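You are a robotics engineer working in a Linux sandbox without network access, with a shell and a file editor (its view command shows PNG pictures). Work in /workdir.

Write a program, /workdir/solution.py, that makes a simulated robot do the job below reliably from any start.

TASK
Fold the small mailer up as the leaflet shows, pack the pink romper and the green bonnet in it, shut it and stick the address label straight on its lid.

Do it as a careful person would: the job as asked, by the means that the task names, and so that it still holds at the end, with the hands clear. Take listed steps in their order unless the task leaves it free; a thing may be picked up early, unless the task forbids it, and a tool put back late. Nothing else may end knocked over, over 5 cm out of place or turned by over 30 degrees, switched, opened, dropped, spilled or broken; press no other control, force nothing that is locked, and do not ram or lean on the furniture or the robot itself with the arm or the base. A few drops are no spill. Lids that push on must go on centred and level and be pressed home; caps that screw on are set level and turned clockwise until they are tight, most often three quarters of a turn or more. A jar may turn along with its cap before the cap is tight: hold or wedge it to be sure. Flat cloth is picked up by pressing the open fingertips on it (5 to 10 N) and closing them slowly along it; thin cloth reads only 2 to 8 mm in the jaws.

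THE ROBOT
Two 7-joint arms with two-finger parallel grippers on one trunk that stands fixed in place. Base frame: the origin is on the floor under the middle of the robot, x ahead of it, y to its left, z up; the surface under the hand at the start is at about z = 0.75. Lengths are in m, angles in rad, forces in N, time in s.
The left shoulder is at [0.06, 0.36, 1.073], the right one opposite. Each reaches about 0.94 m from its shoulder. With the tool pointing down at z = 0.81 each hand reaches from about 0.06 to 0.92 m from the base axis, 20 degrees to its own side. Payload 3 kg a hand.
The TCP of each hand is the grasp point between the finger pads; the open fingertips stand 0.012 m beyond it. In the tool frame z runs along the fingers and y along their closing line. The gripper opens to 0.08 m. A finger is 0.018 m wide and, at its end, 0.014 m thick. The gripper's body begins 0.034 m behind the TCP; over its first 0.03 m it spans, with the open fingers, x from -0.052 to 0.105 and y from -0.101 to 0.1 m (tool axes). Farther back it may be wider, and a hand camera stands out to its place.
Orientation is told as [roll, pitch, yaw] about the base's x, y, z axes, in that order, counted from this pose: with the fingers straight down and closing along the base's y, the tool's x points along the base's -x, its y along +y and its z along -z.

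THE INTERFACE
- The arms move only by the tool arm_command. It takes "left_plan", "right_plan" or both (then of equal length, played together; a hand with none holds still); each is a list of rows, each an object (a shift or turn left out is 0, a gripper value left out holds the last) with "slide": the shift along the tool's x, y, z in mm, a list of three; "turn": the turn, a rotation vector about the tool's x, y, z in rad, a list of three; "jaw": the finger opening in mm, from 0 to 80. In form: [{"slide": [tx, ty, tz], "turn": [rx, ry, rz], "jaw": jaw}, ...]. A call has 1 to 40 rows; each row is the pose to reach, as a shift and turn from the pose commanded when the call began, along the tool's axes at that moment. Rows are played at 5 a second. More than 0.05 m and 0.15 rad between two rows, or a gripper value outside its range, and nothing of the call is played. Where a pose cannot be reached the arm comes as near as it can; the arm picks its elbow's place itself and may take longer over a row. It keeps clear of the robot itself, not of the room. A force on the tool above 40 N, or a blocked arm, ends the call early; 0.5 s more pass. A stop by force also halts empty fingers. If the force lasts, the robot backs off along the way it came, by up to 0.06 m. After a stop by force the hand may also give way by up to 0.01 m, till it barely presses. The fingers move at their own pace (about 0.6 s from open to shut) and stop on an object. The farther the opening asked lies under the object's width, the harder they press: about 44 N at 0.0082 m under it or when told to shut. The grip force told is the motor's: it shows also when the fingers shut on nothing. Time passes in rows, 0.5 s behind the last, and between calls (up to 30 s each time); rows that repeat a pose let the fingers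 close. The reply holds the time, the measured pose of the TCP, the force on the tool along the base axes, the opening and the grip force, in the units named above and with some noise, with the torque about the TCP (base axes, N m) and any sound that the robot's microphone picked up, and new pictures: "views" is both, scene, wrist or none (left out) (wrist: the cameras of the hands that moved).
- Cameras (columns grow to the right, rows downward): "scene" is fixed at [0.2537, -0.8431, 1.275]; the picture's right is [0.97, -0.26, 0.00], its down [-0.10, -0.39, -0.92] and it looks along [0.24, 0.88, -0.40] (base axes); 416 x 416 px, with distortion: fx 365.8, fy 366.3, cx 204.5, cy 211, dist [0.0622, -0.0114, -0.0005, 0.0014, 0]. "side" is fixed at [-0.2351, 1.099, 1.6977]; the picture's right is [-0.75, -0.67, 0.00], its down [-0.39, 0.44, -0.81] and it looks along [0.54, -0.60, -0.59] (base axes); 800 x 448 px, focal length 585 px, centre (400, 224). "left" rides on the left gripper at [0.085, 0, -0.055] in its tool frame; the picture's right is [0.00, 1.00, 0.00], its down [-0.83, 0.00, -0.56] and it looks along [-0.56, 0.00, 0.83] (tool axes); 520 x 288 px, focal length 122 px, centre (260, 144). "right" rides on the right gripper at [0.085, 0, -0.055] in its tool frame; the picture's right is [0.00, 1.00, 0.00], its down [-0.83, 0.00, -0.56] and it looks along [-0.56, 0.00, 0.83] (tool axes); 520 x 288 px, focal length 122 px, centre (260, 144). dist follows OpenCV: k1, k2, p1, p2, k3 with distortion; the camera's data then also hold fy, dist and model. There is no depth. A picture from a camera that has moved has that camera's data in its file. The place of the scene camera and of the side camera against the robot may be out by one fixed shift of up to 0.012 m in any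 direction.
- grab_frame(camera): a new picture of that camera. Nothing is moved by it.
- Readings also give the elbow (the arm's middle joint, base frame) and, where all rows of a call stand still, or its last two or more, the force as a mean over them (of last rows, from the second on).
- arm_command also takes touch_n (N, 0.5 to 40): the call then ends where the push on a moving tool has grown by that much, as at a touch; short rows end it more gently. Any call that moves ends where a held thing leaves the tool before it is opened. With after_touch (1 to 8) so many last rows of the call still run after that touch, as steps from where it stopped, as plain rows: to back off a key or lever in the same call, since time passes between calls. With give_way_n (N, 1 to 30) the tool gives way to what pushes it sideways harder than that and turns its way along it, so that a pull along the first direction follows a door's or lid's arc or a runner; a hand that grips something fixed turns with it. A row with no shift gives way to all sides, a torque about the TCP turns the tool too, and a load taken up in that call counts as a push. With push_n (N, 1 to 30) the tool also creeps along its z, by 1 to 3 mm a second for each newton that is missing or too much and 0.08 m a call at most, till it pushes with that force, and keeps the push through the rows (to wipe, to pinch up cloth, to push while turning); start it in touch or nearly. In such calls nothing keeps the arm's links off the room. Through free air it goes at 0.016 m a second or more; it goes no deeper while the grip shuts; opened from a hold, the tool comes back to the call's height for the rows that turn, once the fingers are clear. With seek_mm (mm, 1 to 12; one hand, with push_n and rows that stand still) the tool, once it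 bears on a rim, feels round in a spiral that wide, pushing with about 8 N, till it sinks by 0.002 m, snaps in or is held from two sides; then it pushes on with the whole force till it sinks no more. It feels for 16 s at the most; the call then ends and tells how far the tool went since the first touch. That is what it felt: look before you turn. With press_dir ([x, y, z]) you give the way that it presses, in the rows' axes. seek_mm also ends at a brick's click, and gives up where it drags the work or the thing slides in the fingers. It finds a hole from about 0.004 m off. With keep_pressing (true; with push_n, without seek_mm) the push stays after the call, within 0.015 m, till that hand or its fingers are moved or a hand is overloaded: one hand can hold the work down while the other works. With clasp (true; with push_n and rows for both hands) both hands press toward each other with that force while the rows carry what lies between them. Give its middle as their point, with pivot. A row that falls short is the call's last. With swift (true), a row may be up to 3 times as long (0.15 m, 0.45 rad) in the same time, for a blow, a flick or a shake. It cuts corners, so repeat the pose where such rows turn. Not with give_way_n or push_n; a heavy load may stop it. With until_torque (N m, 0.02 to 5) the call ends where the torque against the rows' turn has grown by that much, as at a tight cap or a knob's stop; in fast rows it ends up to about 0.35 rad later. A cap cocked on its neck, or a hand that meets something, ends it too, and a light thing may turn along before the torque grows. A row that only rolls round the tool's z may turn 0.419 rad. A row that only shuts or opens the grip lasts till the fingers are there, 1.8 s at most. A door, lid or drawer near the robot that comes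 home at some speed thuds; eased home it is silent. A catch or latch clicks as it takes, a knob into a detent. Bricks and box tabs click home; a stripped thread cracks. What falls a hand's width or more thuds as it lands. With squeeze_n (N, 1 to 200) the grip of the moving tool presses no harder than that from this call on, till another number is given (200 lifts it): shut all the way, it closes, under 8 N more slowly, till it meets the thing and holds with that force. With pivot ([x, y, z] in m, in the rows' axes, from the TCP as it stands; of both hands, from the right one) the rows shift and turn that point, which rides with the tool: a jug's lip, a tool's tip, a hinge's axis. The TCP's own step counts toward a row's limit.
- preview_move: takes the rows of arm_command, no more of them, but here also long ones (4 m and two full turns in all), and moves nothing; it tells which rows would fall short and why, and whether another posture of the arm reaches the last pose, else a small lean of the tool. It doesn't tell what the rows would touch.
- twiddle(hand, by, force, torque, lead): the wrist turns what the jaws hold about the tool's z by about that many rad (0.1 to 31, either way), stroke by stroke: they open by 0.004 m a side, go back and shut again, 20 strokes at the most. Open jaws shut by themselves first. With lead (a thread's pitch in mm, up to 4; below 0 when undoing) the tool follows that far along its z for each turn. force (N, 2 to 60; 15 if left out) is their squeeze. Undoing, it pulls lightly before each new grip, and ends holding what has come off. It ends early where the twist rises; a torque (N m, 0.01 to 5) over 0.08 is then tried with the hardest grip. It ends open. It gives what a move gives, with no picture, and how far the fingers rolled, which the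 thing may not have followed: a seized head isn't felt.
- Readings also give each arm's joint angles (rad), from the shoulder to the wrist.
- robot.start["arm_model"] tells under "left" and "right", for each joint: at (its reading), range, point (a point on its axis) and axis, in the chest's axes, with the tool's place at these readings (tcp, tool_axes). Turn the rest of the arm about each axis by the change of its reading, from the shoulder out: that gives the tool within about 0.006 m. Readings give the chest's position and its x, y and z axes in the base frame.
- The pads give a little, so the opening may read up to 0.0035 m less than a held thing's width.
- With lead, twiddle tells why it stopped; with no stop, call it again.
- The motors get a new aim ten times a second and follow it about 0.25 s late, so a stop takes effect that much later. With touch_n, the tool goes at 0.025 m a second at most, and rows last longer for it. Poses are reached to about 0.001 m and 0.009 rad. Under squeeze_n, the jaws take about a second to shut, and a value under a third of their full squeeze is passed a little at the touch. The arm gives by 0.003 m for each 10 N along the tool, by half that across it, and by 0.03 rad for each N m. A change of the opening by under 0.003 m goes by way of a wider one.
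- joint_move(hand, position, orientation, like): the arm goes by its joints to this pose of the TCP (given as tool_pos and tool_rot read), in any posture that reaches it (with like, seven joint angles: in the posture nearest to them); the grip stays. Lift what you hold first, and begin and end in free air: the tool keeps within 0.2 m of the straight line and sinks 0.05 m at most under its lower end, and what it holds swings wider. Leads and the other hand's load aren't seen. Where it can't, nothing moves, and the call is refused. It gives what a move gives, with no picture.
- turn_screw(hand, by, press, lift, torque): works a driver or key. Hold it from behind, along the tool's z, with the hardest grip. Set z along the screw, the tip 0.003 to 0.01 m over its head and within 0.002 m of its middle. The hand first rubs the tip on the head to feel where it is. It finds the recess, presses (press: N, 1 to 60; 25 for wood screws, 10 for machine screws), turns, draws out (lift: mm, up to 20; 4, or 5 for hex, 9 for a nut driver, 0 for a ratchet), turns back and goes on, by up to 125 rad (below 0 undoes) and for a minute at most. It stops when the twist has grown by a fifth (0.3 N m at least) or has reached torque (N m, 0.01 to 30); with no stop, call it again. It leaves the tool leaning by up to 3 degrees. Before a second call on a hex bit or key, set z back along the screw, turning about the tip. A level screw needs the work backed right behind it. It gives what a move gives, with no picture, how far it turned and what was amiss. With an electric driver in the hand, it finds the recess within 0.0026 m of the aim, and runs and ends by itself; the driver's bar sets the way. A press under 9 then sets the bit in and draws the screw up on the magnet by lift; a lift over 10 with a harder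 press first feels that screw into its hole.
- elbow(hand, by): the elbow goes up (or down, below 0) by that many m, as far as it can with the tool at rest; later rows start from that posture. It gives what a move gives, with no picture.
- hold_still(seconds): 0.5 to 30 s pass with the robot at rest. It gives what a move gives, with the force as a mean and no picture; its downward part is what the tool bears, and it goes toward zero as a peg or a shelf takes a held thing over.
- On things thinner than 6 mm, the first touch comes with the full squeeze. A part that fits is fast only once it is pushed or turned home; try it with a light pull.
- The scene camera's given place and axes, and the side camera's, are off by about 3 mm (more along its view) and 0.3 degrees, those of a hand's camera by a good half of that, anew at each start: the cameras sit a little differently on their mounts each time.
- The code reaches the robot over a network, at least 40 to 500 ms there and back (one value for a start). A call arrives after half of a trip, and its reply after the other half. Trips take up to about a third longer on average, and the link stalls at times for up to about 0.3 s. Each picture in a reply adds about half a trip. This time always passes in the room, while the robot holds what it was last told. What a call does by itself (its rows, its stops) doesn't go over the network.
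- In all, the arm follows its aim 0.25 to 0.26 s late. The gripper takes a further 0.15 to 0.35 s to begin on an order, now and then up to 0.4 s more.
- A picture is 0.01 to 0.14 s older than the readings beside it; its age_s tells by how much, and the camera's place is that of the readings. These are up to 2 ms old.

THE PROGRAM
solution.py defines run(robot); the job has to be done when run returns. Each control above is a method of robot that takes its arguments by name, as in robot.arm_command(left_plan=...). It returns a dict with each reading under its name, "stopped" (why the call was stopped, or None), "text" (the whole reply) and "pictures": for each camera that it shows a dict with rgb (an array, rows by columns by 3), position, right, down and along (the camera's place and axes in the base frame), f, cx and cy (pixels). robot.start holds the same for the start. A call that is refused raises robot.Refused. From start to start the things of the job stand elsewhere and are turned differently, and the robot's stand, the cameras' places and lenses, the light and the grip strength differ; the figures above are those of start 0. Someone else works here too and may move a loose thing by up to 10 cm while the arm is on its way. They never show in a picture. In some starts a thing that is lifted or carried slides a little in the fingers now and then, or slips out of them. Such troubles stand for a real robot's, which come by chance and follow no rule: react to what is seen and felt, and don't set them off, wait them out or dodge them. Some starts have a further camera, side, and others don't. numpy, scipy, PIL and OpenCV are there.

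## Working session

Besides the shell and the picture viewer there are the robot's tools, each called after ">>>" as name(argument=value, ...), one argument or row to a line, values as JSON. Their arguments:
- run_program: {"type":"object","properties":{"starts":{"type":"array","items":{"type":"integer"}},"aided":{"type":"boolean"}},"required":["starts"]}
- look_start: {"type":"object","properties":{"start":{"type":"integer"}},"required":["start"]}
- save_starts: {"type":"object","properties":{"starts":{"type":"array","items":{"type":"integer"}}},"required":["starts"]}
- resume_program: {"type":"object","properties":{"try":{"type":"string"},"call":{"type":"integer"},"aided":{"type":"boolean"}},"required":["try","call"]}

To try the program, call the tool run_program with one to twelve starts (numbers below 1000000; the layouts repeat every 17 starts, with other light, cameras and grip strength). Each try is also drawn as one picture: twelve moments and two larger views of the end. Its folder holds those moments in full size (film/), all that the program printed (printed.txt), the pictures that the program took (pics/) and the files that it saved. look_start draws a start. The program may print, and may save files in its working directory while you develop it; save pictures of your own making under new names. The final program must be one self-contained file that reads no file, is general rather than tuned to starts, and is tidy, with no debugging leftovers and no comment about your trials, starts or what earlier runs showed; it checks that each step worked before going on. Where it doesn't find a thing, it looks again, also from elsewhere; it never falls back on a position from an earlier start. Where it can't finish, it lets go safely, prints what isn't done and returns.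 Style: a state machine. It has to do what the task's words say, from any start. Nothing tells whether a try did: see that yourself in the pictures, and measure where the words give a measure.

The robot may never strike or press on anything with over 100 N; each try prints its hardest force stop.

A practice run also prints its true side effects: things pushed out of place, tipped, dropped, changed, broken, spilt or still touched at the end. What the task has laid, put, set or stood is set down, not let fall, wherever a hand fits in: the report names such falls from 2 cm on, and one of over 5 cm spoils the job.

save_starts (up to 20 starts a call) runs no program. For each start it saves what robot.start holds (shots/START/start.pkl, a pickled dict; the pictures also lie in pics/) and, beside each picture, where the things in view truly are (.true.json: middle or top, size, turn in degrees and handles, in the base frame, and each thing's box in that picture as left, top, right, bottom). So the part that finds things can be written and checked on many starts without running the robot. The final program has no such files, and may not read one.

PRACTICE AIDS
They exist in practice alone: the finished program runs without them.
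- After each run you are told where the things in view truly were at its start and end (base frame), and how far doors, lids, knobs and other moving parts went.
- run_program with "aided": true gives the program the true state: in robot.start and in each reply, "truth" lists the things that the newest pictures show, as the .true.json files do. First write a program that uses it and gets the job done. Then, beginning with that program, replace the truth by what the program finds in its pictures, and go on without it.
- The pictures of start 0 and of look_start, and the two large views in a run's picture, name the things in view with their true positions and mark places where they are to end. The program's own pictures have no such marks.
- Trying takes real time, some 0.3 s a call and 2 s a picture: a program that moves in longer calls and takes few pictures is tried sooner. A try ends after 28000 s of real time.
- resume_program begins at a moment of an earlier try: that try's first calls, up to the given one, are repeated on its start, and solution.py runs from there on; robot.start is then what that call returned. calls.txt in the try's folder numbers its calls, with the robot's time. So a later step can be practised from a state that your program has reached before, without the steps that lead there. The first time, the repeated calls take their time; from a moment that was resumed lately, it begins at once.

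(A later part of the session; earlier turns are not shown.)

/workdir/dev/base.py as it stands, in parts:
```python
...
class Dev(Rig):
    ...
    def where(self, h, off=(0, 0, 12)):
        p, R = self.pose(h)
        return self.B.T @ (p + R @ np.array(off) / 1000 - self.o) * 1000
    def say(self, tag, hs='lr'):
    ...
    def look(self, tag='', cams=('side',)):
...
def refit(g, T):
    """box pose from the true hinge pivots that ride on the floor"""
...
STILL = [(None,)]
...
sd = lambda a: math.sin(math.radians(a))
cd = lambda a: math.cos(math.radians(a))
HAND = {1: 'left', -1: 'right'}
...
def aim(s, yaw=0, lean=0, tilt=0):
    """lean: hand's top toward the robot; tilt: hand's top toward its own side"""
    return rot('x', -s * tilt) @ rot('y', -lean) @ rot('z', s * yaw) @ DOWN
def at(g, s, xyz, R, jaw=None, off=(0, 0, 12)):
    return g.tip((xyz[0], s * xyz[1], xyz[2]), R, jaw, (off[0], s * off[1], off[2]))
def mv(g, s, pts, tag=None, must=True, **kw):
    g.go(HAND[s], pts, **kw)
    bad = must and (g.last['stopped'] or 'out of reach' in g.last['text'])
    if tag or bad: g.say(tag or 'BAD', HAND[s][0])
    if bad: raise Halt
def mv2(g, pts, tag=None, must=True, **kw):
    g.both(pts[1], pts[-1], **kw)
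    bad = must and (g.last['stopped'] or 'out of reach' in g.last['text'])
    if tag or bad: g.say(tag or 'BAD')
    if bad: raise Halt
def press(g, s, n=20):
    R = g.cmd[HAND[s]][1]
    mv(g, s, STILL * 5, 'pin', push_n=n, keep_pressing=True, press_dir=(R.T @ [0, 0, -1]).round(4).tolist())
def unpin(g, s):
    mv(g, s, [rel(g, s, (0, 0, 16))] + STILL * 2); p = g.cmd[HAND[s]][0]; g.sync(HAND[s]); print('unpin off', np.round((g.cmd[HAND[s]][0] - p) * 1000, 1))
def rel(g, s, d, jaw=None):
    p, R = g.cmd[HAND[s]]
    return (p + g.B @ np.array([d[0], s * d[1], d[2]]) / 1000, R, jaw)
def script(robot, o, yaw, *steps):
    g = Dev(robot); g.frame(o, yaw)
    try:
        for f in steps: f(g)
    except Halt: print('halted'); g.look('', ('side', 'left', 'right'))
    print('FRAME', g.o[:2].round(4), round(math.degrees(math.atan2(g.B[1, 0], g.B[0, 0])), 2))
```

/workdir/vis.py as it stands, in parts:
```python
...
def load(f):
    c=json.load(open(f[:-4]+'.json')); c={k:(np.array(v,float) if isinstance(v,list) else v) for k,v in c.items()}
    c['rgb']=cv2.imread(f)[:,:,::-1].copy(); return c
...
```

```bash
cd /workdir && cat clear.py && cat dev/model.py && cat vis.py && cat t1.py && ls v | head -100 && ls tries 2>/dev/null
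```

```text
exec(open('/workdir/dev/base.py').read()); exec(open('/workdir/dev/model.py').read())
def _box(x0,x1,y0,y1,z0,z1,s=4):
    ax=[np.linspace(a,b,max(2,int(abs(b-a)/s)+1)) for a,b in ((x0,x1),(y0,y1),(z0,z1))]
    G=np.stack(np.meshgrid(*ax,indexing='ij'),-1); m=np.ones(G.shape[:3],bool); m[1:-1,1:-1,1:-1]=False
    return G[m]
def _cyl(r,z0,z1):
    a,z=np.meshgrid(np.linspace(0,6.283,50),np.arange(z0,z1,6.)); return np.stack([r*np.cos(a),r*np.sin(a),z],-1).reshape(-1,3)
_palm=_box(-1,1,-101,101,-105,-34,0.2)[::1] if False else None
def _mk():
    p=_box(-20,20,-101,101,-105,-34); p[:,0]*=1+0.55*np.clip((-34-p[:,2])/60,0,1)*(1-0.8*(np.abs(p[:,1])/101)**1)
    cam=_box(-15,15,-15,15,-14,14)@rot('y',-34).T+[95,0,-66]
    rod=np.linspace([35,0,-92],[85,0,-72],20); rod=np.vstack([rod+[0,a,b] for a in(-4,4) for b in(-4,4)])
    pil=_box(30,98,-22,22,-140,-108)@rot('z',-135).T
    return dict(palm=p,blk=_box(-52,-30,-18,18,-79,-42),cam=np.vstack([cam,rod]),l7=_cyl(45,-155,-105),pilot=pil,l6=_cyl(55,-290,-155))
_BODY=_mk()
def hand_pts(jaw):
    d=dict(_BODY)
    for s,n in((1,'f+'),(-1,'f-')):
        t=_box(-9,9,0,15,-5,12,2); u=_box(-10,10,0,15,-34,-5,2); u[:,1]+=11*np.clip((-5-u[:,2])/19,0,1)
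        for q,k in((t,'tip'),(u,'fin')):
            q=q.copy(); q[:,1]=s*(q[:,1]+jaw/2); d[k+n[1]]=q
    return d
def poly_d(P,poly):
    A=np.array(poly,float); Bv=np.roll(A,-1,0); E=Bv-A; D=P[:,None,:]-A
    t=np.clip((D*E).sum(-1)/(E*E).sum(-1),0,1); d=np.linalg.norm(D-t[...,None]*E,axis=-1).min(1)
    c=((A[:,1]>P[:,None,1])!=(Bv[:,1]>P[:,None,1]))&(P[:,None,0]<A[:,0]+(P[:,None,1]-A[:,1])*E[:,0]/np.where(E[:,1]==0,1e-9,E[:,1]))
    return np.where(c.sum(1)%2==1,0,d)
def clearance(tip,R,jaw,angles,off=(0,0,12),lim=8,boxes=(),skip=()):
    """tip: box-frame place of tool point off. returns {(part,panel): mm} under lim"""
    F=panel_frames(angles); out={}
    for n,q in hand_pts(jaw).items():
        W=(q-np.array(off))@R.T+np.array(tip)
        if W[:,2].min()<lim and n[:3]!='tip': out[(n,'table')]=W[:,2].min()
        for bn,lo,hi in boxes:
            d=np.linalg.norm(np.maximum(0,np.maximum(np.array(lo)-W,W-np.array(hi))),axis=1).min()
            if d<lim+8: out[(n,bn)]=d
        for pn,(Rp,t) in F.items():
            if pn in skip: continue
            L=(W-t)@Rp; dz=np.maximum(0,np.abs(L[:,2]-1.25)-1.25); m=dz<lim
            if not m.any(): continue
            d=np.hypot(poly_d(L[m,:2],PANELS[pn][3]),dz[m]).min()
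            if d<lim: out[(n,pn)]=d
    return out
def show(tag,*a,**k):
    print(tag,' '.join('%s/%s:%.0f'%(p[0],p[1].replace(' ','_'),d) for p,d in sorted(clearance(*a,**k).items(),key=lambda x:x[1])))
FEEDER=[('feeder',(-110,-460,0),(110,-285,77))]

# The blank, in mm. Box frame: origin on the table under the floor's middle, x towards the lid, y left, z up.
CARD = 2.5
HALF_X, HALF_Y, WALL = 48.5, 103.3, 65.0

def _rect(x0, x1, y0, y1):
    return [(x0, y0), (x1, y0), (x1, y1), (x0, y1)]

def _panels():
    """name: (parent, point on the hinge, outward direction, outline), all as the blank lies flat."""
    panels = {
        'floor': (None, (0, 0), (1, 0), _rect(-48.5, 48.5, -103.3, 103.3)),
        'front': ('floor', (-48.5, 0), (-1, 0), [(-48.5, -100), (-48.5, 100), (-113.5, 100), (-113.5, 10.5), (-106, 7.5),
                                                 (-103, 0), (-106, -7.5), (-113.5, -10.5), (-113.5, -100)]),
        'back': ('floor', (48.5, 0), (1, 0), _rect(48.5, 113.5, -100, 100)),
        'lid': ('back', (113.5, 0), (1, 0), _rect(113.5, 207, -91.5, 91.5)),
        'tuck': ('lid', (207, 0), (1, 0), [(207, -87), (246, -87), (256, -84.3), (263.3, -77), (266, -67), (266, 67),
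                                           (263.3, 77), (256, 84.3), (246, 87), (207, 87)]),
    }
    ear = [(51.5, 100), (111, 100), (111, 119), (95.5, 144), (54.5, 144), (51.5, 140)]
    wing = [(115, 91.5), (200, 91.5), (181, 147.5), (156, 147.5), (141, 135.5), (128, 121), (119.5, 106.5)]
    for side, s in (('left', 1), ('right', -1)):
        for name, parent, y, outline in (
                ('front ear', 'front', 100, [(-a, b) for a, b in ear]), ('back ear', 'back', 100, ear),
                ('wing', 'lid', 91.5, wing), ('outer', 'floor', 103.3, _rect(-49.5, 49.5, 103.3, 168.3)),
                ('top', side + ' outer', 168.3, _rect(-45.5, 45.5, 168.3, 175.3)),
                ('inner', side + ' top', 175.3, [(-45.5, 175.3), (45.5, 175.3), (42.5, 238.5), (-42.5, 238.5)])):
            panels[side + ' ' + name] = (parent, (0, s * y), (0, s), [(a, s * b) for a, b in outline])
    return panels

PANELS = _panels()

def panel_frames(angles):
    """name: (R, t), which carry a point of the flat blank to its folded place in the box frame."""
    frames = {}
    for name, (parent, hinge, out, _) in PANELS.items():
        if parent is None:
            frames[name] = (np.eye(3), np.zeros(3))
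            continue
        turn = rot((out[1], -out[0], 0), angles.get(name, 0.0))
        pivot = np.array([hinge[0], hinge[1], CARD / 2])
        R, t = frames[parent]
        frames[name] = (R @ turn, R @ (pivot - turn @ pivot) + t)
    return frames
import json, cv2, numpy as np
def load(f):
    c=json.load(open(f[:-4]+'.json')); c={k:(np.array(v,float) if isinstance(v,list) else v) for k,v in c.items()}
    c['rgb']=cv2.imread(f)[:,:,::-1].copy(); return c
def project(c,P):
    d=np.asarray(P,float)-c['position']; z=d@c['along']; x=(d@c['right'])/z; y=(d@c['down'])/z
    if 'dist' in c and c['dist'] is not None:
        k1,k2,p1,p2,k3=c['dist']; r2=x*x+y*y; s=1+k1*r2+k2*r2*r2+k3*r2**3
        x,y=x*s+2*p1*x*y+p2*(r2+2*x*x), y*s+p1*(r2+2*y*y)+2*p2*x*y
    u=np.stack([c['cx']+c['f']*x,c['cy']+c.get('fy',c['f'])*y],-1); u[z<=0]=-1e4
    return u
def plane(c,o,ex,ey,w,h,res):
    a,b=np.meshgrid((np.arange(w)-w/2)*res,(np.arange(h)-h/2)*res)
    P=np.asarray(o)+a[...,None]*np.asarray(ex)+b[...,None]*np.asarray(ey)
    u=(project(c,P)-0.5).astype(np.float32)
    return cv2.remap(c['rgb'][:,:,::-1],u[...,0],u[...,1],cv2.INTER_CUBIC)
exec(open('clear.py').read())
sd=lambda a: math.sin(math.radians(a)); cd=lambda a: math.cos(math.radians(a))
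print('C pin'); 
for X,l in ((0,15),(5,18),(10,20),(10,15)):
    for th in (80,88): show('X%d l%d th%d'%(X,l,th),(X,50,2.5),rot('y',-l)@tool(0),80,dict(front=90,back=th),off=(9,0,12),lim=14,skip=('floor','left outer'))
print('C lift (right)')
for th,d,t in ((0,0,0),(20,0,0),(35,0,0),(50,12,12),(65,20,22),(82,22,28)):
    R=rot('x',t)@tool(82)
    show('th%d'%th,(48.5+146*cd(th)+1.25*sd(th),-108,1.25+146*sd(th)-1.25*cd(th)),R,80,dict(front=90,back=th),off=(-9,-40,12-d),lim=14,skip=('floor',),boxes=FEEDER)
print('D')
for t in (28,35):
  for th in (60,90,105,118):
    R=rot('x',t)@tool(90)
    s=146 if th<=80 else 132; d=15 if th<=80 else 0
    show('t%d th%d'%(t,th),(48.5+s*cd(th)+1.25*sd(th),-112,1.25+s*sd(th)-1.25*cd(th)),R,80,dict(front=90,back=th),off=(-9,-40,12-d),lim=14,boxes=FEEDER)
print('D pin')
for Y,t in ((175,15),(185,12),(165,20)):
    for th in (90,118): show('Y%d t%d th%d'%(Y,t,th),(0,Y,2.5),rot('x',-t)@tool(-90),66,dict(front=90,back=th),off=(9,0,12),lim=14,skip=('left outer','left inner','left top'))
print('hook left back ear')
best=[]
for psi in (-30,-15,0,15):
  for tau in (0,10,20):
    for lam in (25,33,40):
        R=rot('z',psi)@rot('x',-tau)@rot('y',-lam)@tool(0)
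        for X in range(52,75,2):
            c=clearance((X,132,40),R,80,dict(front=90,back=90),off=(9,-55,12),lim=20)
            if min([v for k,v in c.items() if k[1]=='left back ear']+[9])>=2: break
        o={k:v for k,v in c.items() if k[1]!='left back ear'}
        k=min(o,key=o.get) if o else None
        best.append((round(o[k]) if k else 20,psi,tau,lam,X,k))
for b in sorted(best,key=lambda b:-b[0])[:10]: print(b)
a.png
b.png
```

View /workdir/start0/pics/000_side.png

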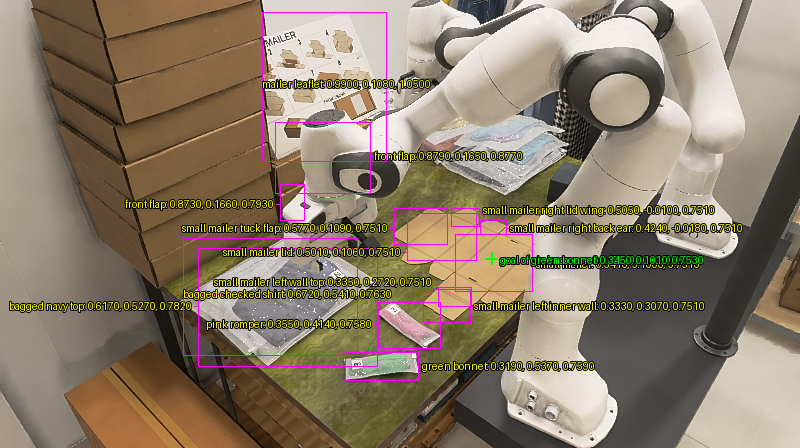

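```bash
cd /workdir && ls runs runs/023* runs/023*/film runs/001*/pics 2>/dev/null | head -100; cat runs/023*/printed.txt | head -60; ls shots/9 shots/9/pics; python3 -c "
import json
for t in json.load(open('shots/9/pics/000_scene.true.json')): print(t)
" | head -40
```

```text
runs:
002_start0
003_start0
004_start9
005_start9
006_start9
007_start9
008_start9
009_start9
010_start9
011_start9
012_start9
013_start9
014_start9
015_start9
016_start9
017_start9
018_start9
019_start9
020_start9
021_start9
022_start9
023_start9

runs/023_start9:
calls.txt
film
film.png
log.txt
pics
printed.txt
solution.py

runs/023_start9/film:
00_140s.png
01_140s.png
02_149s.png
03_149s.png
04_149s.png
05_158s.png
06_158s.png
07_166s.png
08_166s.png
09_166s.png
10_167s.png
11_167s.png
pin t=151 l(2.8 -9.7 6.0) F(-5.8 2.6 24.8) w79.7 g0
touch t=153 l(2.9 -9.7 6.0) F(-5.0 2.1 24.6) w79.7 g0 r(154.6 -111.5 3.4) F(1.3 0.2 -0.8) w79.8 g0 STOP row 7 (right hand): the force on the tool changed by as much as was asked; the commanded pose now lies on the row's lin
dx 1.8955804796124198
down t=155 r(155.7 -110.9 1.9) F(-3.7 -3.2 6.4) w79.7 g0
a0 t=156 r(154.3 -110.9 2.1) F(10.1 -1.4 2.0) w80.2 g0
a1 t=158 r(154.2 -111.4 4.4) F(8.6 -0.2 0.5) w80.2 g1
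     [ 196.  -108.3    3.1] [0.032, 0.002, 1.4]
a3 t=159 r(153.9 -111.5 9.0) F(8.7 -0.2 -0.7) w80.2 g1
     [ 195.7 -108.3    7.7] [0.032, 0.004, 1.4]
  LOOK  bw=2 fw=81 lfe=-1 l=1 rfe=-1 rlw=1 box[0.0, 0.0, 1.0] yaw-2 tilt0
a6 t=161 r(152.7 -112.0 17.0) F(9.0 0.8 1.6) w80.2 g0
     [ 194.6 -108.8   15.8] [0.03, 0.002, 1.4]
a10 t=162 r(151.3 -111.9 26.7) F(7.3 -0.6 1.0) w80.2 g0
     [ 193.1 -108.8   25.4] [0.032, 0.003, 1.4]
  LOOK  bw=7 fw=81 lfe=-1 l=5 rfe=-1 rlw=3 box[0.0, 0.0, 1.0] yaw-2 tilt0
a15 t=164 r(148.5 -111.9 39.0) F(9.2 -1.6 0.2) w80.2 g1
     [ 190.4 -108.9   37.7] [0.03, 0.004, 1.398]
a22 t=166 r(140.3 -111.6 54.0) F(-0.7 0.1 0.5) w80.1 g0
     [ 182.1 -108.4   52.3] [0.04, 0.005, 1.401]
halted
  LOOK  bw=1 fw=81 lfe=-1 l=-1 rfe=-1 rlw=1 box[0.0, 0.0, 1.0] yaw-2 tilt0
FRAME [ 0.435 -0.047] -1.7
shots/9:
pics
start.pkl

shots/9/pics:
000_left.json
000_left.png
000_left.true.json
000_right.json
000_right.png
000_right.true.json
000_scene.json
000_scene.png
000_scene.true.json
000_side.json
000_side.png
000_side.true.json
time_s
things
```

```bash
cd /workdir
python3 -c "
import json
d=json.load(open('shots/9/pics/000_scene.true.json'))
for t in d['things']:
    if any(k in t['name'] for k in ('lid','label','romper','bonnet','inner','feeder')): print({k:v for k,v in t.items() if k!='box'})
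"
cat > dev/steps.py <<'E'
def pull(g, d=55):
    two=lambda x,z: {s:[at(g,s,(x,205,z),aim(s),0)] for s in (1,-1)}
    mv2(g,two(62,120)); mv2(g,two(62,6),'low'); mv2(g,two(62,0),step=0.002)
    mv2(g,two(53-d,0),'pulled',step=0.004)
    mv2(g,{s:[rel(g,s,(4,0,2)),rel(g,s,(4,0,110),80)] for s in (1,-1)})
    refit(g,g.look('',('left','right')))

def front(g, s=1, hold=0):
    refit(g,g.look('',('left','right')))
    Rq=aim(s,lean=22)
    pin=lambda x,z,l: at(g,-s,(x,45,z),aim(-s,lean=l),80,(-9,0,12))
    def push(x0,a,d,dx=0,dz=0,r=None):
        r=r or x0+113.5
        return at(g,s,(x0-r*cd(a)-1.25*sd(a)+dx,105,1.25+r*sd(a)-1.25*cd(a)+dz),Rq,80,(-9,0,12-d))
    def touch():
        mv(g,s,[push(-48.5,0,14,6)],must=False,step=0.001,touch_n=2); g.say('touch')
        return g.where(HAND[s],(-9,0,-2))[0]+113.5
    mv2(g,{s:[push(48.5,0,14,-30,80),push(48.5,0,14,-10,20),push(48.5,0,14,-6)],-s:[pin(100,60,-25),pin(100,6,-25)]})
    mv(g,-s,[pin(100,0,-25),pin(100,-2,-25)],step=0.002); mv(g,-s,[rel(g,-s,(-3,0,0))]); press(g,-s,24)
    dx=touch(); print('dx',dx)
    mv(g,s,[push(48.5,a,d,dx+1.5) for a,d in ((2,12),(5,11),(10,10),(15,10),(20,10),(25,10))]+STILL*2,'b25',step=0.008); g.look('',(HAND[s],))
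    mv(g,s,[push(48.5,a,10,dx+1) for a in (32,40,48,56,64,72)]+STILL*2,'b72',step=0.015); g.look('',(HAND[s],))
    mv(g,s,[push(48.5,a,10,dx) for a in (60,48,36)]+[push(48.5,28,10,dx-20)],step=0.025)
    unpin(g,-s); g.look('rest',(HAND[s],'side'))
    arc=lambda a: pin(48.5-34.5*cd(a)+2.5*sd(a),1.25+34.5*sd(a)+1.25*cd(a),-30)
    mv2(g,{-s:[pin(80,70,-30),pin(35,60,-30),arc(50)],s:[push(48.5,0,14,-25,50),push(48.5,0,14,-12,10)]})
    mv(g,-s,[arc(30),arc(15),arc(5)],step=0.006)
    mv(g,-s,[pin(14,0,-30),pin(14,-2,-30)],step=0.002); mv(g,-s,[rel(g,-s,(-3,0,0))]); press(g,-s,24)
    refit(g,g.look('flat',(HAND[s],'side')))
    mv(g,s,[push(-48.5,0,14,-6)]); dx=touch(); print('dx',dx)
    mv(g,s,[push(-48.5,a,d,dx+e) for a,d,e in ((5,13,1.5),(12,11,1.5),(25,9,1.5),(45,8,0.5),(60,8,0))],step=0.004)
    face=lambda a,r=56: push(-48.5,a,0,dx,0,r)
    mv(g,s,[face(a) for a in (75,90,103,115,128,140)]+STILL*2,'a140',step=0.008); g.look('',(HAND[s],))
    mv(g,s,[face(115),face(95),face(70),face(70,110)],step=0.02)
    unpin(g,-s); mv2(g,{s:[rel(g,s,(10,40,50))],-s:[rel(g,-s,(0,0,120))]}); refit(g,g.look('free',(HAND[s],'side')))

def flap_pin(g, s):
    flap=lambda z: at(g,s,(-10,175,z),aim(s,0,0,0),60)
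    mv(g,s,[flap(130),flap(8)]); mv(g,s,[flap(-1)],step=0.002); press(g,s)

def back(g, s=-1):
    def push(a,d,r=217.5):
        return at(g,s,(48.5+r*cd(a)+1.25*sd(a),50,1.25+r*sd(a)-1.25*cd(a)),aim(s),0,(9,0,12-d))
    flap=lambda z: at(g,-s,(0,200,z),aim(-s,-90,0,15),66,(9,0,12))
    mv2(g,{-s:[at(g,-s,(-10,200,130),aim(-s,-45,0,15),66),flap(60),flap(8)],s:[at(g,s,(150,50,230),aim(s),0),at(g,s,(265,50,180),aim(s),0),push(24,20,232)]})
    mv(g,-s,[flap(-1)],step=0.002); press(g,-s)
    mv(g,s,[push(a,20) for a in (28,36,44,52,60,68,76,84)]+STILL*2,'d84',step=0.025); g.look('',(HAND[s],))
    mv(g,s,[push(a,0,196) for a in (92,100,108,116,124,132,138)]+STILL*2,'d138',step=0.025); g.look('',(HAND[s],'side'))
    for a in (142,146):
        mv(g,s,[push(a,0,196)]+STILL*2,'d%d'%a,step=0.008); g.look('',(HAND[s],'side'))
    mv(g,s,[push(a,0,196) for a in (130,115,100,85,70,58)]+[push(58,0,270)],step=0.04); refit(g,g.look('rest',(HAND[s],'side')))
E
cat > dev/e8.py <<'E'
def run(robot):
    script(robot,(0.435,-0.047),-1.7,front,back)
E
cat dev/base.py dev/steps.py dev/e8.py > solution.py; head -8 runs/017_start9/calls.txt
```

```text
{'name': 'pink romper', 'centre': [0.526, 0.274, 0.758], 'size': [0.148, 0.053, 0.017], 'yaw': 7.0, 'tilt': 0, 'foot_top_z': [0.75, 0.767]}
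{'name': 'green bonnet', 'centre': [0.495, 0.393, 0.759], 'size': [0.148, 0.053, 0.018], 'yaw': 9.0, 'tilt': 3, 'foot_top_z': [0.748, 0.769]}
{'name': 'address label', 'centre': [0.458, -0.452, 0.825], 'size': [0.06, 0.08, 0.0], 'yaw': -81.0, 'tilt': 0, 'foot_top_z': [0.824, 0.826]}
{'name': 'small mailer left inner wall', 'centre': [0.492, 0.158, 0.751], 'handles': [[0.492, 0.182, 0.751]], 'moves': 'turns', 'axis': [1.0, -0.02, 0.0], 'pivot': [0.491, 0.126, 0.751], 'now': -0.0, 'shut_open': [90.0, 0.0]}
{'name': 'small mailer right lid wing', 'centre': [0.646, -0.167, 0.751], 'handles': [[0.654, -0.192, 0.751]], 'moves': 'turns', 'axis': [-1.0, 0.02, 0.0], 'pivot': [0.645, -0.144, 0.751], 'now': 0.0, 'shut_open': [90.0, 0.0]}
{'name': 'small mailer right inner wall', 'centre': [0.484, -0.256, 0.751], 'handles': [[0.484, -0.28, 0.751]], 'moves': 'turns', 'axis': [-1.0, 0.02, 0.0], 'pivot': [0.485, -0.224, 0.751], 'now': -0.0, 'shut_open': [90.0, 0.0]}
{'name': 'small mailer left lid wing', 'centre': [0.65, 0.064, 0.751], 'handles': [[0.659, 0.088, 0.751]], 'moves': 'turns', 'axis': [1.0, -0.02, 0.0], 'pivot': [0.648, 0.04, 0.751], 'now': 0.0, 'shut_open': [90.0, 0.0]}
1 1.7 s arm_command
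2 3.0 s arm_command
3 4.3 s arm_command
4 8.3 s arm_command
5 9.8 s arm_command
6 10.0 s grab_frame
7 10.3 s grab_frame
8 15.2 s arm_command
```

>>> resume_program(
  try="017_start9",
  call=5,
  aided=true,
)

```text
start 9: the program ran to its end; ended at 85 s after 49 calls; force stops 0; side effects: order box left inner is still touched; picture: runs/024_start9/film.png
truly, at the start (base frame, m): small mailer middle [0.488, -0.049, 0.751], turned -91.0 degrees; pink romper middle [0.526, 0.274, 0.758], turned 7.0 degrees; small mailer inside top [0.492, -0.049, 0.753], turned -91.0 degrees; green bonnet middle [0.495, 0.393, 0.759], turned 9.0 degrees; address label middle [0.458, -0.452, 0.825], turned -81.0 degrees; small mailer left inner wall middle [0.492, 0.158, 0.751], turned to -0.0 degrees (shut 90.0, open 0.0); small mailer left wall top middle [0.491, 0.123, 0.751], turned to -0.0 degrees (shut 90.0, open 0.0); small mailer left outer wall middle [0.49, 0.087, 0.751], turned to -0.0 degrees (shut 90.0, open 0.0); small mailer left back ear middle [0.57, 0.071, 0.751], turned to 0.0 degrees (shut 90.0, open 0.0); small mailer right back ear middle [0.565, -0.171, 0.751], turned to 0.0 degrees (shut 90.0, open 0.0); small mailer right lid wing middle [0.646, -0.167, 0.751], turned to 0.0 degrees (shut 90.0, open 0.0); small mailer left front ear middle [0.411, 0.074, 0.751], turned to -0.0 degrees (shut 90.0, open 0.0); small mailer right wall top middle [0.485, -0.221, 0.751], turned to -0.0 degrees (shut 90.0, open 0.0); small mailer right inner wall middle [0.484, -0.256, 0.751], turned to -0.0 degrees (shut 90.0, open 0.0); small mailer right outer wall middle [0.485, -0.185, 0.751], turned to -0.0 degrees (shut 90.0, open 0.0); small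 mailer left lid wing middle [0.65, 0.064, 0.751], turned to 0.0 degrees (shut 90.0, open 0.0)
truly, at the end (base frame, m): small mailer middle [0.435, -0.047, 0.752], turned -94.0 degrees; pink romper middle [0.526, 0.274, 0.758], turned 7.0 degrees; small mailer inside top [0.439, -0.047, 0.753], turned -94.0 degrees; green bonnet middle [0.495, 0.393, 0.759], turned 9.0 degrees; address label middle [0.458, -0.452, 0.825], turned -81.0 degrees; small mailer left inner wall middle [0.449, 0.16, 0.751], turned to 0.7 degrees (shut 90.0, open 0.0); small mailer left wall top middle [0.446, 0.125, 0.751], turned to -0.6 degrees (shut 90.0, open 0.0); small mailer left outer wall middle [0.444, 0.089, 0.752], turned to -0.0 degrees (shut 90.0, open 0.0); small mailer left front ear middle [0.384, 0.078, 0.781], turned to -1.1 degrees (shut 90.0, open 0.0); small mailer left back ear middle [0.499, 0.071, 0.781], turned to -1.2 degrees (shut 90.0, open 0.0); small mailer tuck flap middle [0.525, -0.053, 0.934], turned to 1.5 degrees (shut 90.0, open 0.0); small mailer left lid wing middle [0.517, 0.064, 0.86], turned to 0.1 degrees (shut 90.0, open 0.0); small mailer lid middle [0.51, -0.051, 0.86], turned to 1.3 degrees (shut 90.0, open 0.0); small mailer right lid wing middle [0.502, -0.167, 0.86], turned to 0.3 degrees (shut 90.0, open 0.0); small mailer front wall middle [0.376, -0.043, 0.782], turned to 71.5 degrees (shut 90.0, open 0.0); small mailer back wall middle [0.491, -0.05, 0.783], turned to 76.0 degrees (shut 90.0, open 0.0)
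truly, parts that move: small mailer left inner wall turns from 90 (shut) to 0 (open) degrees: -0 at the start, -0.3 to 1 on the way, 0.7 at the end; small mailer left wall top turns from 90 (shut) to 0 (open) degrees: -0 at the start, -0.7 to 0.4 on the way, -0.6 at the end; small mailer left outer wall turns from 90 (shut) to 0 (open) degrees: -0 at the start, -1.7 to 0.1 on the way, -0 at the end; small mailer left back ear turns from 90 (shut) to 0 (open) degrees: 0 at the start, -3 to 0.1 on the way, -1.2 at the end; small mailer right back ear turns from 90 (shut) to 0 (open) degrees: 0 at the start, 0 to 0.3 on the way, 0.3 at the end; small mailer right lid wing turns from 90 (shut) to 0 (open) degrees: 0 at the start, 0 to 0.4 on the way, 0.3 at the end; small mailer left front ear turns from 90 (shut) to 0 (open) degrees: -0 at the start, -3.2 to -0 on the way, -1.1 at the end; small mailer right wall top turns from 90 (shut) to 0 (open) degrees: -0 at the start, -0 to -0 on the way, -0 at the end
  LOOK   box[-2.0, -1.0, 1.0] yaw-1 tilt0
  frame 0.4327 -0.0480 -0.9 n=7
pin t=19 r(92.5 -43.5 6.7) F(-4.5 -2.8 24.2) w79.8 g1
touch t=22 l(-117.0 104.0 -14.4) F(0.3 0.4 -0.2) w79.7 g0 r(92.5 -43.5 6.7) F(-3.1 -2.2 24.3) w79.8 g0 STOP row 8 (left hand): the force on the tool changed by as much as was asked; the commanded pose now lies on the row's line
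dx -0.390642215372182
b25 t=25 l(-103.1 105.5 55.7) F(-0.5 0.8 -2.5) w79.7 g0
  LOOK  bw=21 fw=6 l=2 box[4.0, 0.0, 21.0] yaw-1 tilt22
b72 t=29 l(-6.5 105.2 141.8) F(-1.0 -0.4 0.1) w79.7 g0
  LOOK  bw=70 fw=6 l=1 box[33.0, 1.0, 47.0] yaw-1 tilt70
unpin off [-2.8 -0.6 -9.7]
  LOOK rest bw=31 fw=1 l=1 box[7.0, 0.0, 27.0] yaw-1 tilt31
pin t=42 r(7.0 -44.8 7.3) F(-1.2 -3.4 24.4) w79.5 g0
  LOOK flat bw=29 fw=1 l=1 box[-1.0, 1.0, 1.0] yaw-1 tilt0
  frame 0.4316 -0.0473 -1.2 n=7
touch t=46 l(-116.3 104.9 -15.9) F(-0.9 1.3 -0.8) w79.9 g0 r(8.4 -45.4 7.3) F(-0.8 -3.8 24.0) w79.5 g0 STOP row 8 (left hand): the force on the tool changed by as much as was asked; the commanded pose now lies on the row's line
dx 0.3472161121907362
a140 t=54 l(-15.2 103.9 36.9) F(-4.3 -0.1 4.4) w80.0 g0
  LOOK  bw=29 fw=137 lfe=-3 rfe=-4 box[1.0, 0.0, 1.0] yaw-2 tilt0
unpin off [-3.5  0.2 -8.7]
  LOOK free bw=28 fw=72 lfe=-1 rfe=-1 box[7.0, 0.0, 25.0] yaw-2 tilt29
  frame 0.4391 -0.0470 -1.7 n=9
pin t=67 l(0.8 191.2 5.1) F(-5.2 0.8 22.1) w65.6 g0
d84 t=71 r(81.6 -50.2 199.3) F(1.3 0.9 2.9) w0.0 g20
  LOOK  bw=74 lfe=-1 liw=1 low=-2 l=10 tf=4 box[-4.0, -0.0, 2.0] yaw-4 tilt0
d138 t=76 r(-87.3 -50.8 133.4) F(0.5 -0.7 -0.2) w0.0 g20
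  LOOK  fw=72 lfe=-1 liw=1 lwt=-1 l=8 rfe=-1 tf=2 box[-4.0, -0.0, 2.0] yaw-4 tilt0
d142 t=78 r(-96.2 -50.0 123.2) F(1.1 0.7 0.3) w0.0 g20
  LOOK  fw=72 lbe=-1 lfe=-1 liw=1 lwt=-1 l=8 rfe=-1 tf=2 box[-4.0, -0.0, 2.0] yaw-4 tilt0
d146 t=80 r(-104.0 -50.5 112.2) F(1.3 0.8 0.5) w0.0 g19
  LOOK  fw=72 lbe=-3 lfe=-1 l=12 rfe=-1 tf=2 box[-4.0, -0.0, 2.0] yaw-4 tilt0
  LOOK rest bw=76 fw=72 lbe=-1 lfe=-1 liw=1 l=1 tf=2 box[-4.0, -0.0, 2.0] yaw-4 tilt0
  frame 0.4351 -0.0470 -3.7 n=6
FRAME [ 0.4351 -0.047 ] -3.67
```

View /workdir/runs/024_start9/film.png

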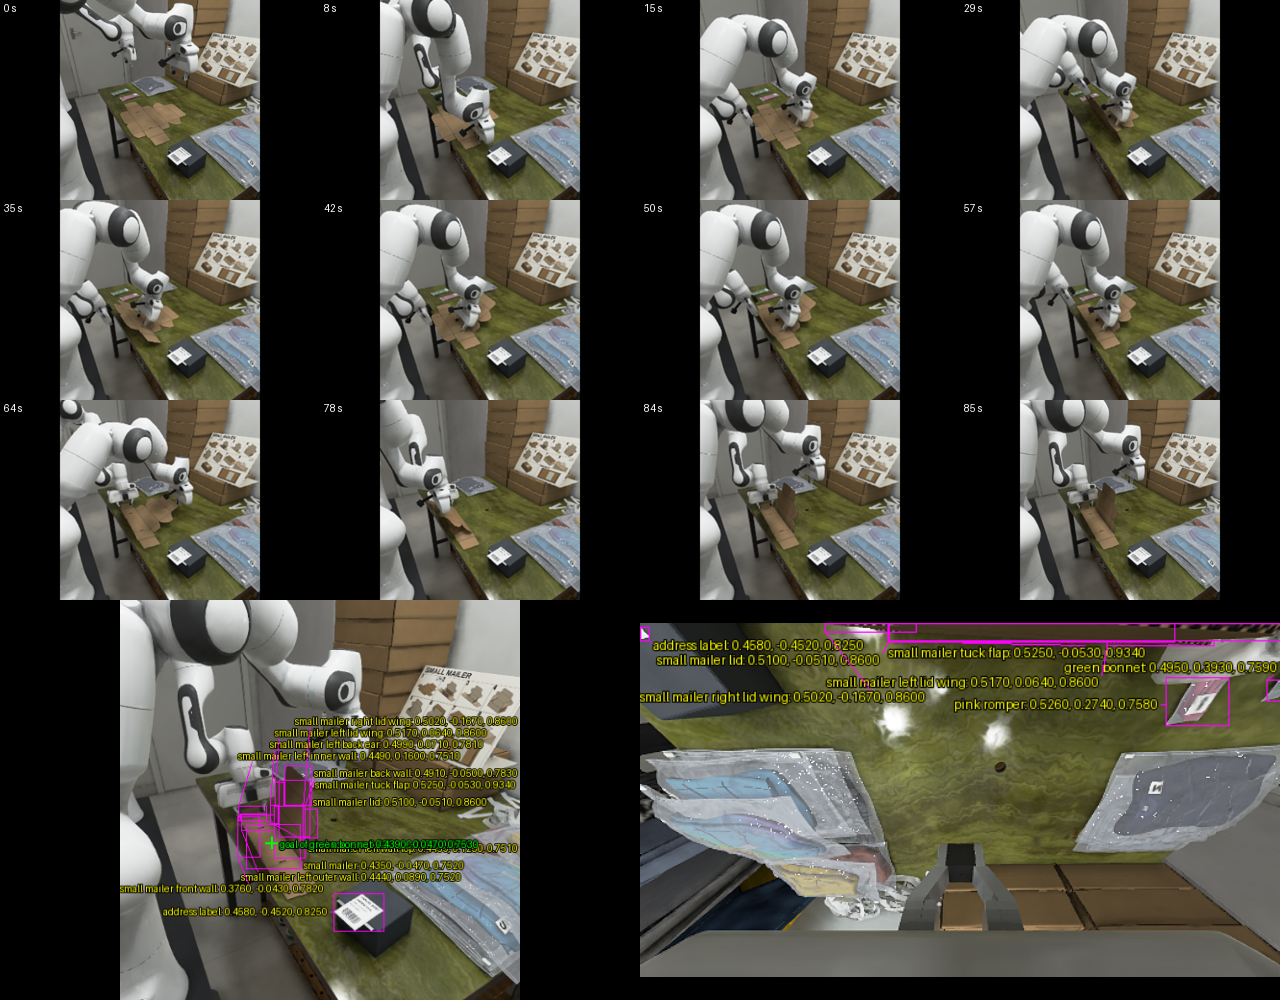

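```bash
cd /workdir
cat > ik.py <<'E'
import pickle, json
exec(open('/workdir/clear.py').read())
class Arm:
    def __init__(s,start,h):
        m=start['arm_model'][h]; s.h=h
        J=m['joints'] if 'joints' in m else m
        s.at=np.array(J['at'] if isinstance(J,dict) else [j['at'] for j in J]); g=lambda k: np.array(J[k] if isinstance(J,dict) else [j[k] for j in J],float)
        s.rng=g('range'); s.pt=g('point'); s.ax=g('axis'); s.tcp=np.array(m['tcp']); s.R0=np.array(m['tool_axes']).T
        s.c=np.array(start['chest position']); s.C=np.array(start['chest axes']).T
        s.q0=np.array(start[h+'_joint angles'])
    def fk(s,q):
        R=np.eye(3); t=np.zeros(3); P=[];A=[]
        for i in range(7):
            P.append(R@s.pt[i]+t); A.append(R@s.ax[i])
            a=s.ax[i]; th=q[i]-s.at[i]; K=np.array([[0,-a[2],a[1]],[a[2],0,-a[0]],[-a[1],a[0],0]]); r=np.eye(3)+math.sin(th)*K+(1-math.cos(th))*K@K
            t=R@(s.pt[i]-r@s.pt[i])+t; R=R@r
        return s.C@(R@s.tcp+t)+s.c, s.C@R@s.R0, np.array(P)@s.C.T+s.c, np.array(A)@s.C.T
    def solve(s,p,R,q,it=60,centre=0.0):
        q=q.copy(); mid=s.rng.mean(1); half=(s.rng[:,1]-s.rng[:,0])/2
        for k in range(it):
            x,Rx,P,A=s.fk(q); e=np.r_[p-x,0.3*Rot.from_matrix(R@Rx.T).as_rotvec()]
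            if np.linalg.norm(e)<2e-4 and k>3: break
            J=np.vstack([np.cross(A,x-P).T,0.3*A.T]); u=(q-mid)/half
            W=np.ones(7)
            for _ in range(2):
                Jw=J*W; Ji=Jw.T@np.linalg.inv(Jw@Jw.T+1e-4*np.eye(6)); dq=W*(Ji@e)+W*((np.eye(7)-Ji@Jw)@(-centre*u**5*(k<it//2)))
                W=np.where(((q+dq>s.rng[:,1]-0.03)&(dq>0))|((q+dq<s.rng[:,0]+0.03)&(dq<0)),0.02,W)
            q=np.clip(q+dq*min(1,0.3/max(1e-9,np.abs(dq).max())),s.rng[:,0]+0.02,s.rng[:,1]-0.02)
        return q,np.linalg.norm(e)*1000
    def reach(s,p,R,q=None):
        q=s.q0 if q is None else q
        x,Rx,_,_=s.fk(q); rv=Rot.from_matrix(R@Rx.T).as_rotvec()
        for k in np.linspace(0.15,1,7): q,e=s.solve(x+(p-x)*k,Rot.from_rotvec(rv*k).as_matrix()@Rx,q,15,0.2)
        return s.solve(p,R,q,40,0.2)
    def margin(s,q): return np.minimum(q-s.rng[:,0],s.rng[:,1]-q)
def start(n): return pickle.load(open('/workdir/shots/%d/start.pkl'%n,'rb'))
def truths(n):
    T={}
    for c in ('scene','side','left','right'):
        try: T.update({t['name']:t for t in json.load(open('/workdir/shots/%d/pics/000_%s.true.json'%(n,c)))['things']})
        except FileNotFoundError: pass
    return T
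E
cat > t2.py <<'E'
exec(open('ik.py').read())
S=start(9); print({k:(v if not isinstance(v,(list,dict)) else type(v)) for k,v in S['arm_model']['right'].items()})
a=Arm(S,'right'); print(a.rng.T, a.pt.round(3)); print(a.fk(a.q0)[:2], S['right_tool_pos'])
for n in range(17):
    T=truths(n); m=T['small mailer']; o=np.array(m['centre']); S=start(n)
    f=lambda k: '%s(%4.0f %4.0f y%4.0f)'%(k[0],*((np.array(T[k]['centre'])-o)[:2]*1000),T[k]['yaw']) if k in T else '-'
    print(n,o[:2],m['yaw']+90,f('pink romper'),f('green bonnet'),f('address label'),list(S['pictures']),np.round(S['chest position'],3))
E
python3 t2.py
```

```text
{'at': <class 'list'>, 'range': <class 'list'>, 'point': <class 'list'>, 'axis': <class 'list'>, 'slides': <class 'list'>, 'tcp': <class 'list'>, 'tool_axes': <class 'list'>}
[[-2.86234 -1.72788 -2.86234  0.10472 -2.86234 -0.57596 -3.64774]
 [ 2.86234  1.72788  2.86234  3.03687  2.86234  3.12414  2.07694]] [[ 0.06  -0.36   0.   ]
 [ 0.06  -0.36   0.   ]
 [ 0.07  -0.358  0.316]
 [ 0.15  -0.338  0.313]
 [ 0.517 -0.247  0.209]
 [ 0.517 -0.247  0.209]
 [ 0.602 -0.225  0.102]]
(array([ 0.60186163, -0.22497106,  1.07470846]), array([[-9.99999218e-01, -1.98969905e-04, -1.15883098e-03],
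       [-1.98256005e-04,  9.99999845e-01, -5.75131476e-04],
       [ 1.25895509e-03, -5.74901269e-04, -9.99999168e-01]])) [0.6023, -0.2253, 1.0752]
0 [0.341 0.1  ] 2.0 p(  14  314 y  -3) g( -22  437 y  48) a( -50 -398 y -80) ['scene', 'right', 'left', 'side'] [-0.    -0.     1.073]
1 [ 0.597 -0.05 ] 0.0 p(  30  320 y  -7) g(   9  449 y  82) a( -12 -357 y-111) ['scene', 'right', 'left', 'side'] [ 0.    -0.     1.073]
2 [0.414 0.099] -3.0 p( -57  489 y-171) g( -10  363 y -26) a( -58 -353 y -96) ['scene', 'right', 'left', 'side'] [-0.     0.     1.073]
3 [ 0.397 -0.1  ] 0.0 p(  33  305 y   0) g(  34  436 y -73) a( -42 -389 y -83) ['scene', 'right', 'left', 'side'] [-0.     0.     1.073]
4 [ 0.397 -0.05 ] 0.0 p(   0  342 y  22) g( -52  448 y-179) a( -41 -379 y -76) ['scene', 'right', 'left', 'side'] [-0.    -0.     1.073]
5 [ 0.547 -0.1  ] 0.0 p(  44  341 y   6) g( -34  467 y -85) a(   0 -360 y -90) ['scene', 'right', 'left', 'side'] [ 0.    -0.     1.073]
6 [ 0.597 -0.05 ] 0.0 p(  17  332 y   1) g( -39  445 y-156) a( -51 -353 y-114) ['scene', 'right', 'left', 'side'] [ 0.    -0.     1.073]
7 [0.418 0.049] 0.0 p(  13  318 y   4) g( -30  444 y -75) a( -46 -377 y -76) ['scene', 'right', 'left', 'side'] [-0.     0.     1.073]
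8 [ 0.397 -0.05 ] 0.0 p(  39  313 y   5) g(   2  449 y  95) a( -10 -388 y-104) ['scene', 'right', 'left', 'side'] [-0.     0.     1.073]
9 [ 0.488 -0.049] -1.0 p(  38  323 y   7) g(   7  442 y   9) a( -30 -403 y -81) ['scene', 'right', 'left', 'side'] [-0.     0.     1.073]
10 [0.347 0.1  ] 0.0 p(  -8  325 y -15) g(   5  480 y-179) a( -54 -384 y -71) ['scene', 'right', 'left', 'side'] [-0.     0.     1.073]
11 [0.389 0.1  ] 3.0 p(  44  337 y  -7) g(  10  461 y 134) a(  -8 -383 y -77) ['scene', 'right', 'left', 'side'] [0.    0.    1.073]
12 [ 0.387 -0.051] -2.0 p(  14  324 y -14) g(  -8  463 y-113) a(   2 -381 y -92) ['scene', 'right', 'left', 'side'] [ 0.    -0.     1.073]
13 [0.547 0.   ] 0.0 p(  33  305 y   0) g(  47  406 y -19) a( -21 -362 y -86) ['scene', 'right', 'left', 'side'] [0.    0.    1.073]
14 [ 0.395 -0.05 ] 0.0 p(  35  305 y   0) g(  -6  433 y-106) a( -38 -364 y -98) ['scene', 'right', 'left', 'side'] [-0.     0.     1.073]
15 [ 0.597 -0.05 ] 0.0 p(  26  318 y   0) g( -26  424 y 162) a( -13 -373 y -94) ['scene', 'right', 'left', 'side'] [-0.     0.     1.073]
16 [ 0.588 -0.05 ] 2.0 p(  -7  335 y -17) g(  34  440 y 175) a( -20 -355 y -98) ['scene', 'right', 'left', 'side'] [-0.    -0.     1.073]
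```

```bash
cd /workdir && cat >> ik.py <<'E'
_S=start(9); ARM={1:Arm(_S,'left'),-1:Arm(_S,'right')}
LAY=[(0.285,0.1),(0.34,-0.1),(0.435,-0.05),(0.49,-0.1),(0.54,-0.05)]
def feas(tag,s,xyz,R,off=(0,0,12)):
    out=[]
    for x,y in LAY:
        p=np.array([x,y,0.75])+np.array([xyz[0],s*xyz[1],xyz[2]])/1000-R@np.array([off[0],s*off[1],off[2]])/1000
        q,e=ARM[s].reach(p,R); m=ARM[s].margin(q)
        out.append('X%.0f(q%d)'%(e,m.argmin()+1) if e>1 else 'ok%.2f(q%d)'%(m.min(),m.argmin()+1))
    print(tag,HAND[s][0],' '.join(out))
E
cat > t2.py <<'E'
exec(open('ik.py').read())
for s in (1,-1):
  for yaw in (90,60,-90,-120):
    for t in (10,35,50):
        feas('yaw%d t%d'%(yaw,t),s,(20,132,25),aim(s,yaw,0,t))
E
time python3 t2.py
```

```text
yaw90 t10 l ok0.14(q4) ok0.39(q7) ok0.44(q7) ok0.36(q7) ok0.45(q7)
yaw90 t35 l ok0.12(q4) ok0.55(q4) ok0.63(q4) ok0.83(q4) ok0.89(q4)
yaw90 t50 l ok0.14(q4) ok0.49(q4) ok0.63(q4) ok0.84(q4) ok0.91(q4)
yaw60 t10 l ok0.14(q4) ok0.43(q4) ok0.56(q4) ok0.73(q7) ok0.84(q7)
yaw60 t35 l ok0.12(q4) ok0.55(q4) ok0.63(q4) ok0.83(q4) ok0.89(q4)
yaw60 t50 l ok0.14(q4) ok0.49(q4) ok0.63(q4) ok0.84(q4) ok0.91(q4)
yaw-90 t10 l ok0.14(q4) ok0.41(q4) ok0.55(q4) ok0.79(q4) ok0.86(q4)
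yaw-90 t35 l ok0.11(q4) ok0.53(q4) ok0.63(q4) ok0.82(q4) ok0.87(q4)
yaw-90 t50 l ok0.14(q4) ok0.47(q4) ok0.63(q4) ok0.84(q4) ok0.91(q4)
yaw-120 t10 l ok0.14(q4) ok0.41(q4) ok0.55(q4) ok0.79(q4) ok0.86(q4)
yaw-120 t35 l ok0.11(q4) ok0.46(q7) ok0.59(q7) ok0.81(q4) ok0.87(q4)
yaw-120 t50 l ok0.05(q7) ok0.26(q7) ok0.36(q7) ok0.49(q7) ok0.57(q7)
yaw90 t10 r ok0.38(q4) ok0.20(q4) ok0.45(q4) ok0.56(q4) ok0.65(q7)
yaw90 t35 r ok0.46(q4) ok0.25(q4) ok0.52(q4) ok0.64(q4) ok0.80(q4)
yaw90 t50 r ok0.38(q4) ok0.28(q4) ok0.54(q4) ok0.68(q4) ok0.84(q4)
yaw60 t10 r ok0.33(q4) ok0.20(q4) ok0.44(q4) ok0.55(q4) ok0.75(q4)
yaw60 t35 r ok0.45(q4) ok0.25(q4) ok0.52(q4) ok0.64(q4) ok0.80(q4)
yaw60 t50 r ok0.38(q4) ok0.28(q4) ok0.54(q4) ok0.68(q4) ok0.84(q4)
yaw-90 t10 r ok0.30(q4) ok0.21(q4) ok0.42(q4) ok0.54(q4) ok0.74(q4)
yaw-90 t35 r ok0.44(q4) ok0.25(q4) ok0.52(q4) ok0.63(q4) ok0.79(q4)
yaw-90 t50 r ok0.36(q4) ok0.28(q4) ok0.54(q4) ok0.68(q4) ok0.84(q4)
yaw-120 t10 r ok0.30(q4) ok0.21(q4) ok0.42(q4) ok0.54(q4) ok0.73(q4)
yaw-120 t35 r ok0.35(q7) ok0.25(q4) ok0.50(q7) ok0.61(q7) ok0.78(q4)
yaw-120 t50 r ok0.17(q7) ok0.12(q7) ok0.31(q7) ok0.40(q7) ok0.53(q7)
real	0m2.170s
user	0m2.295s
sys	0m0.068s
```

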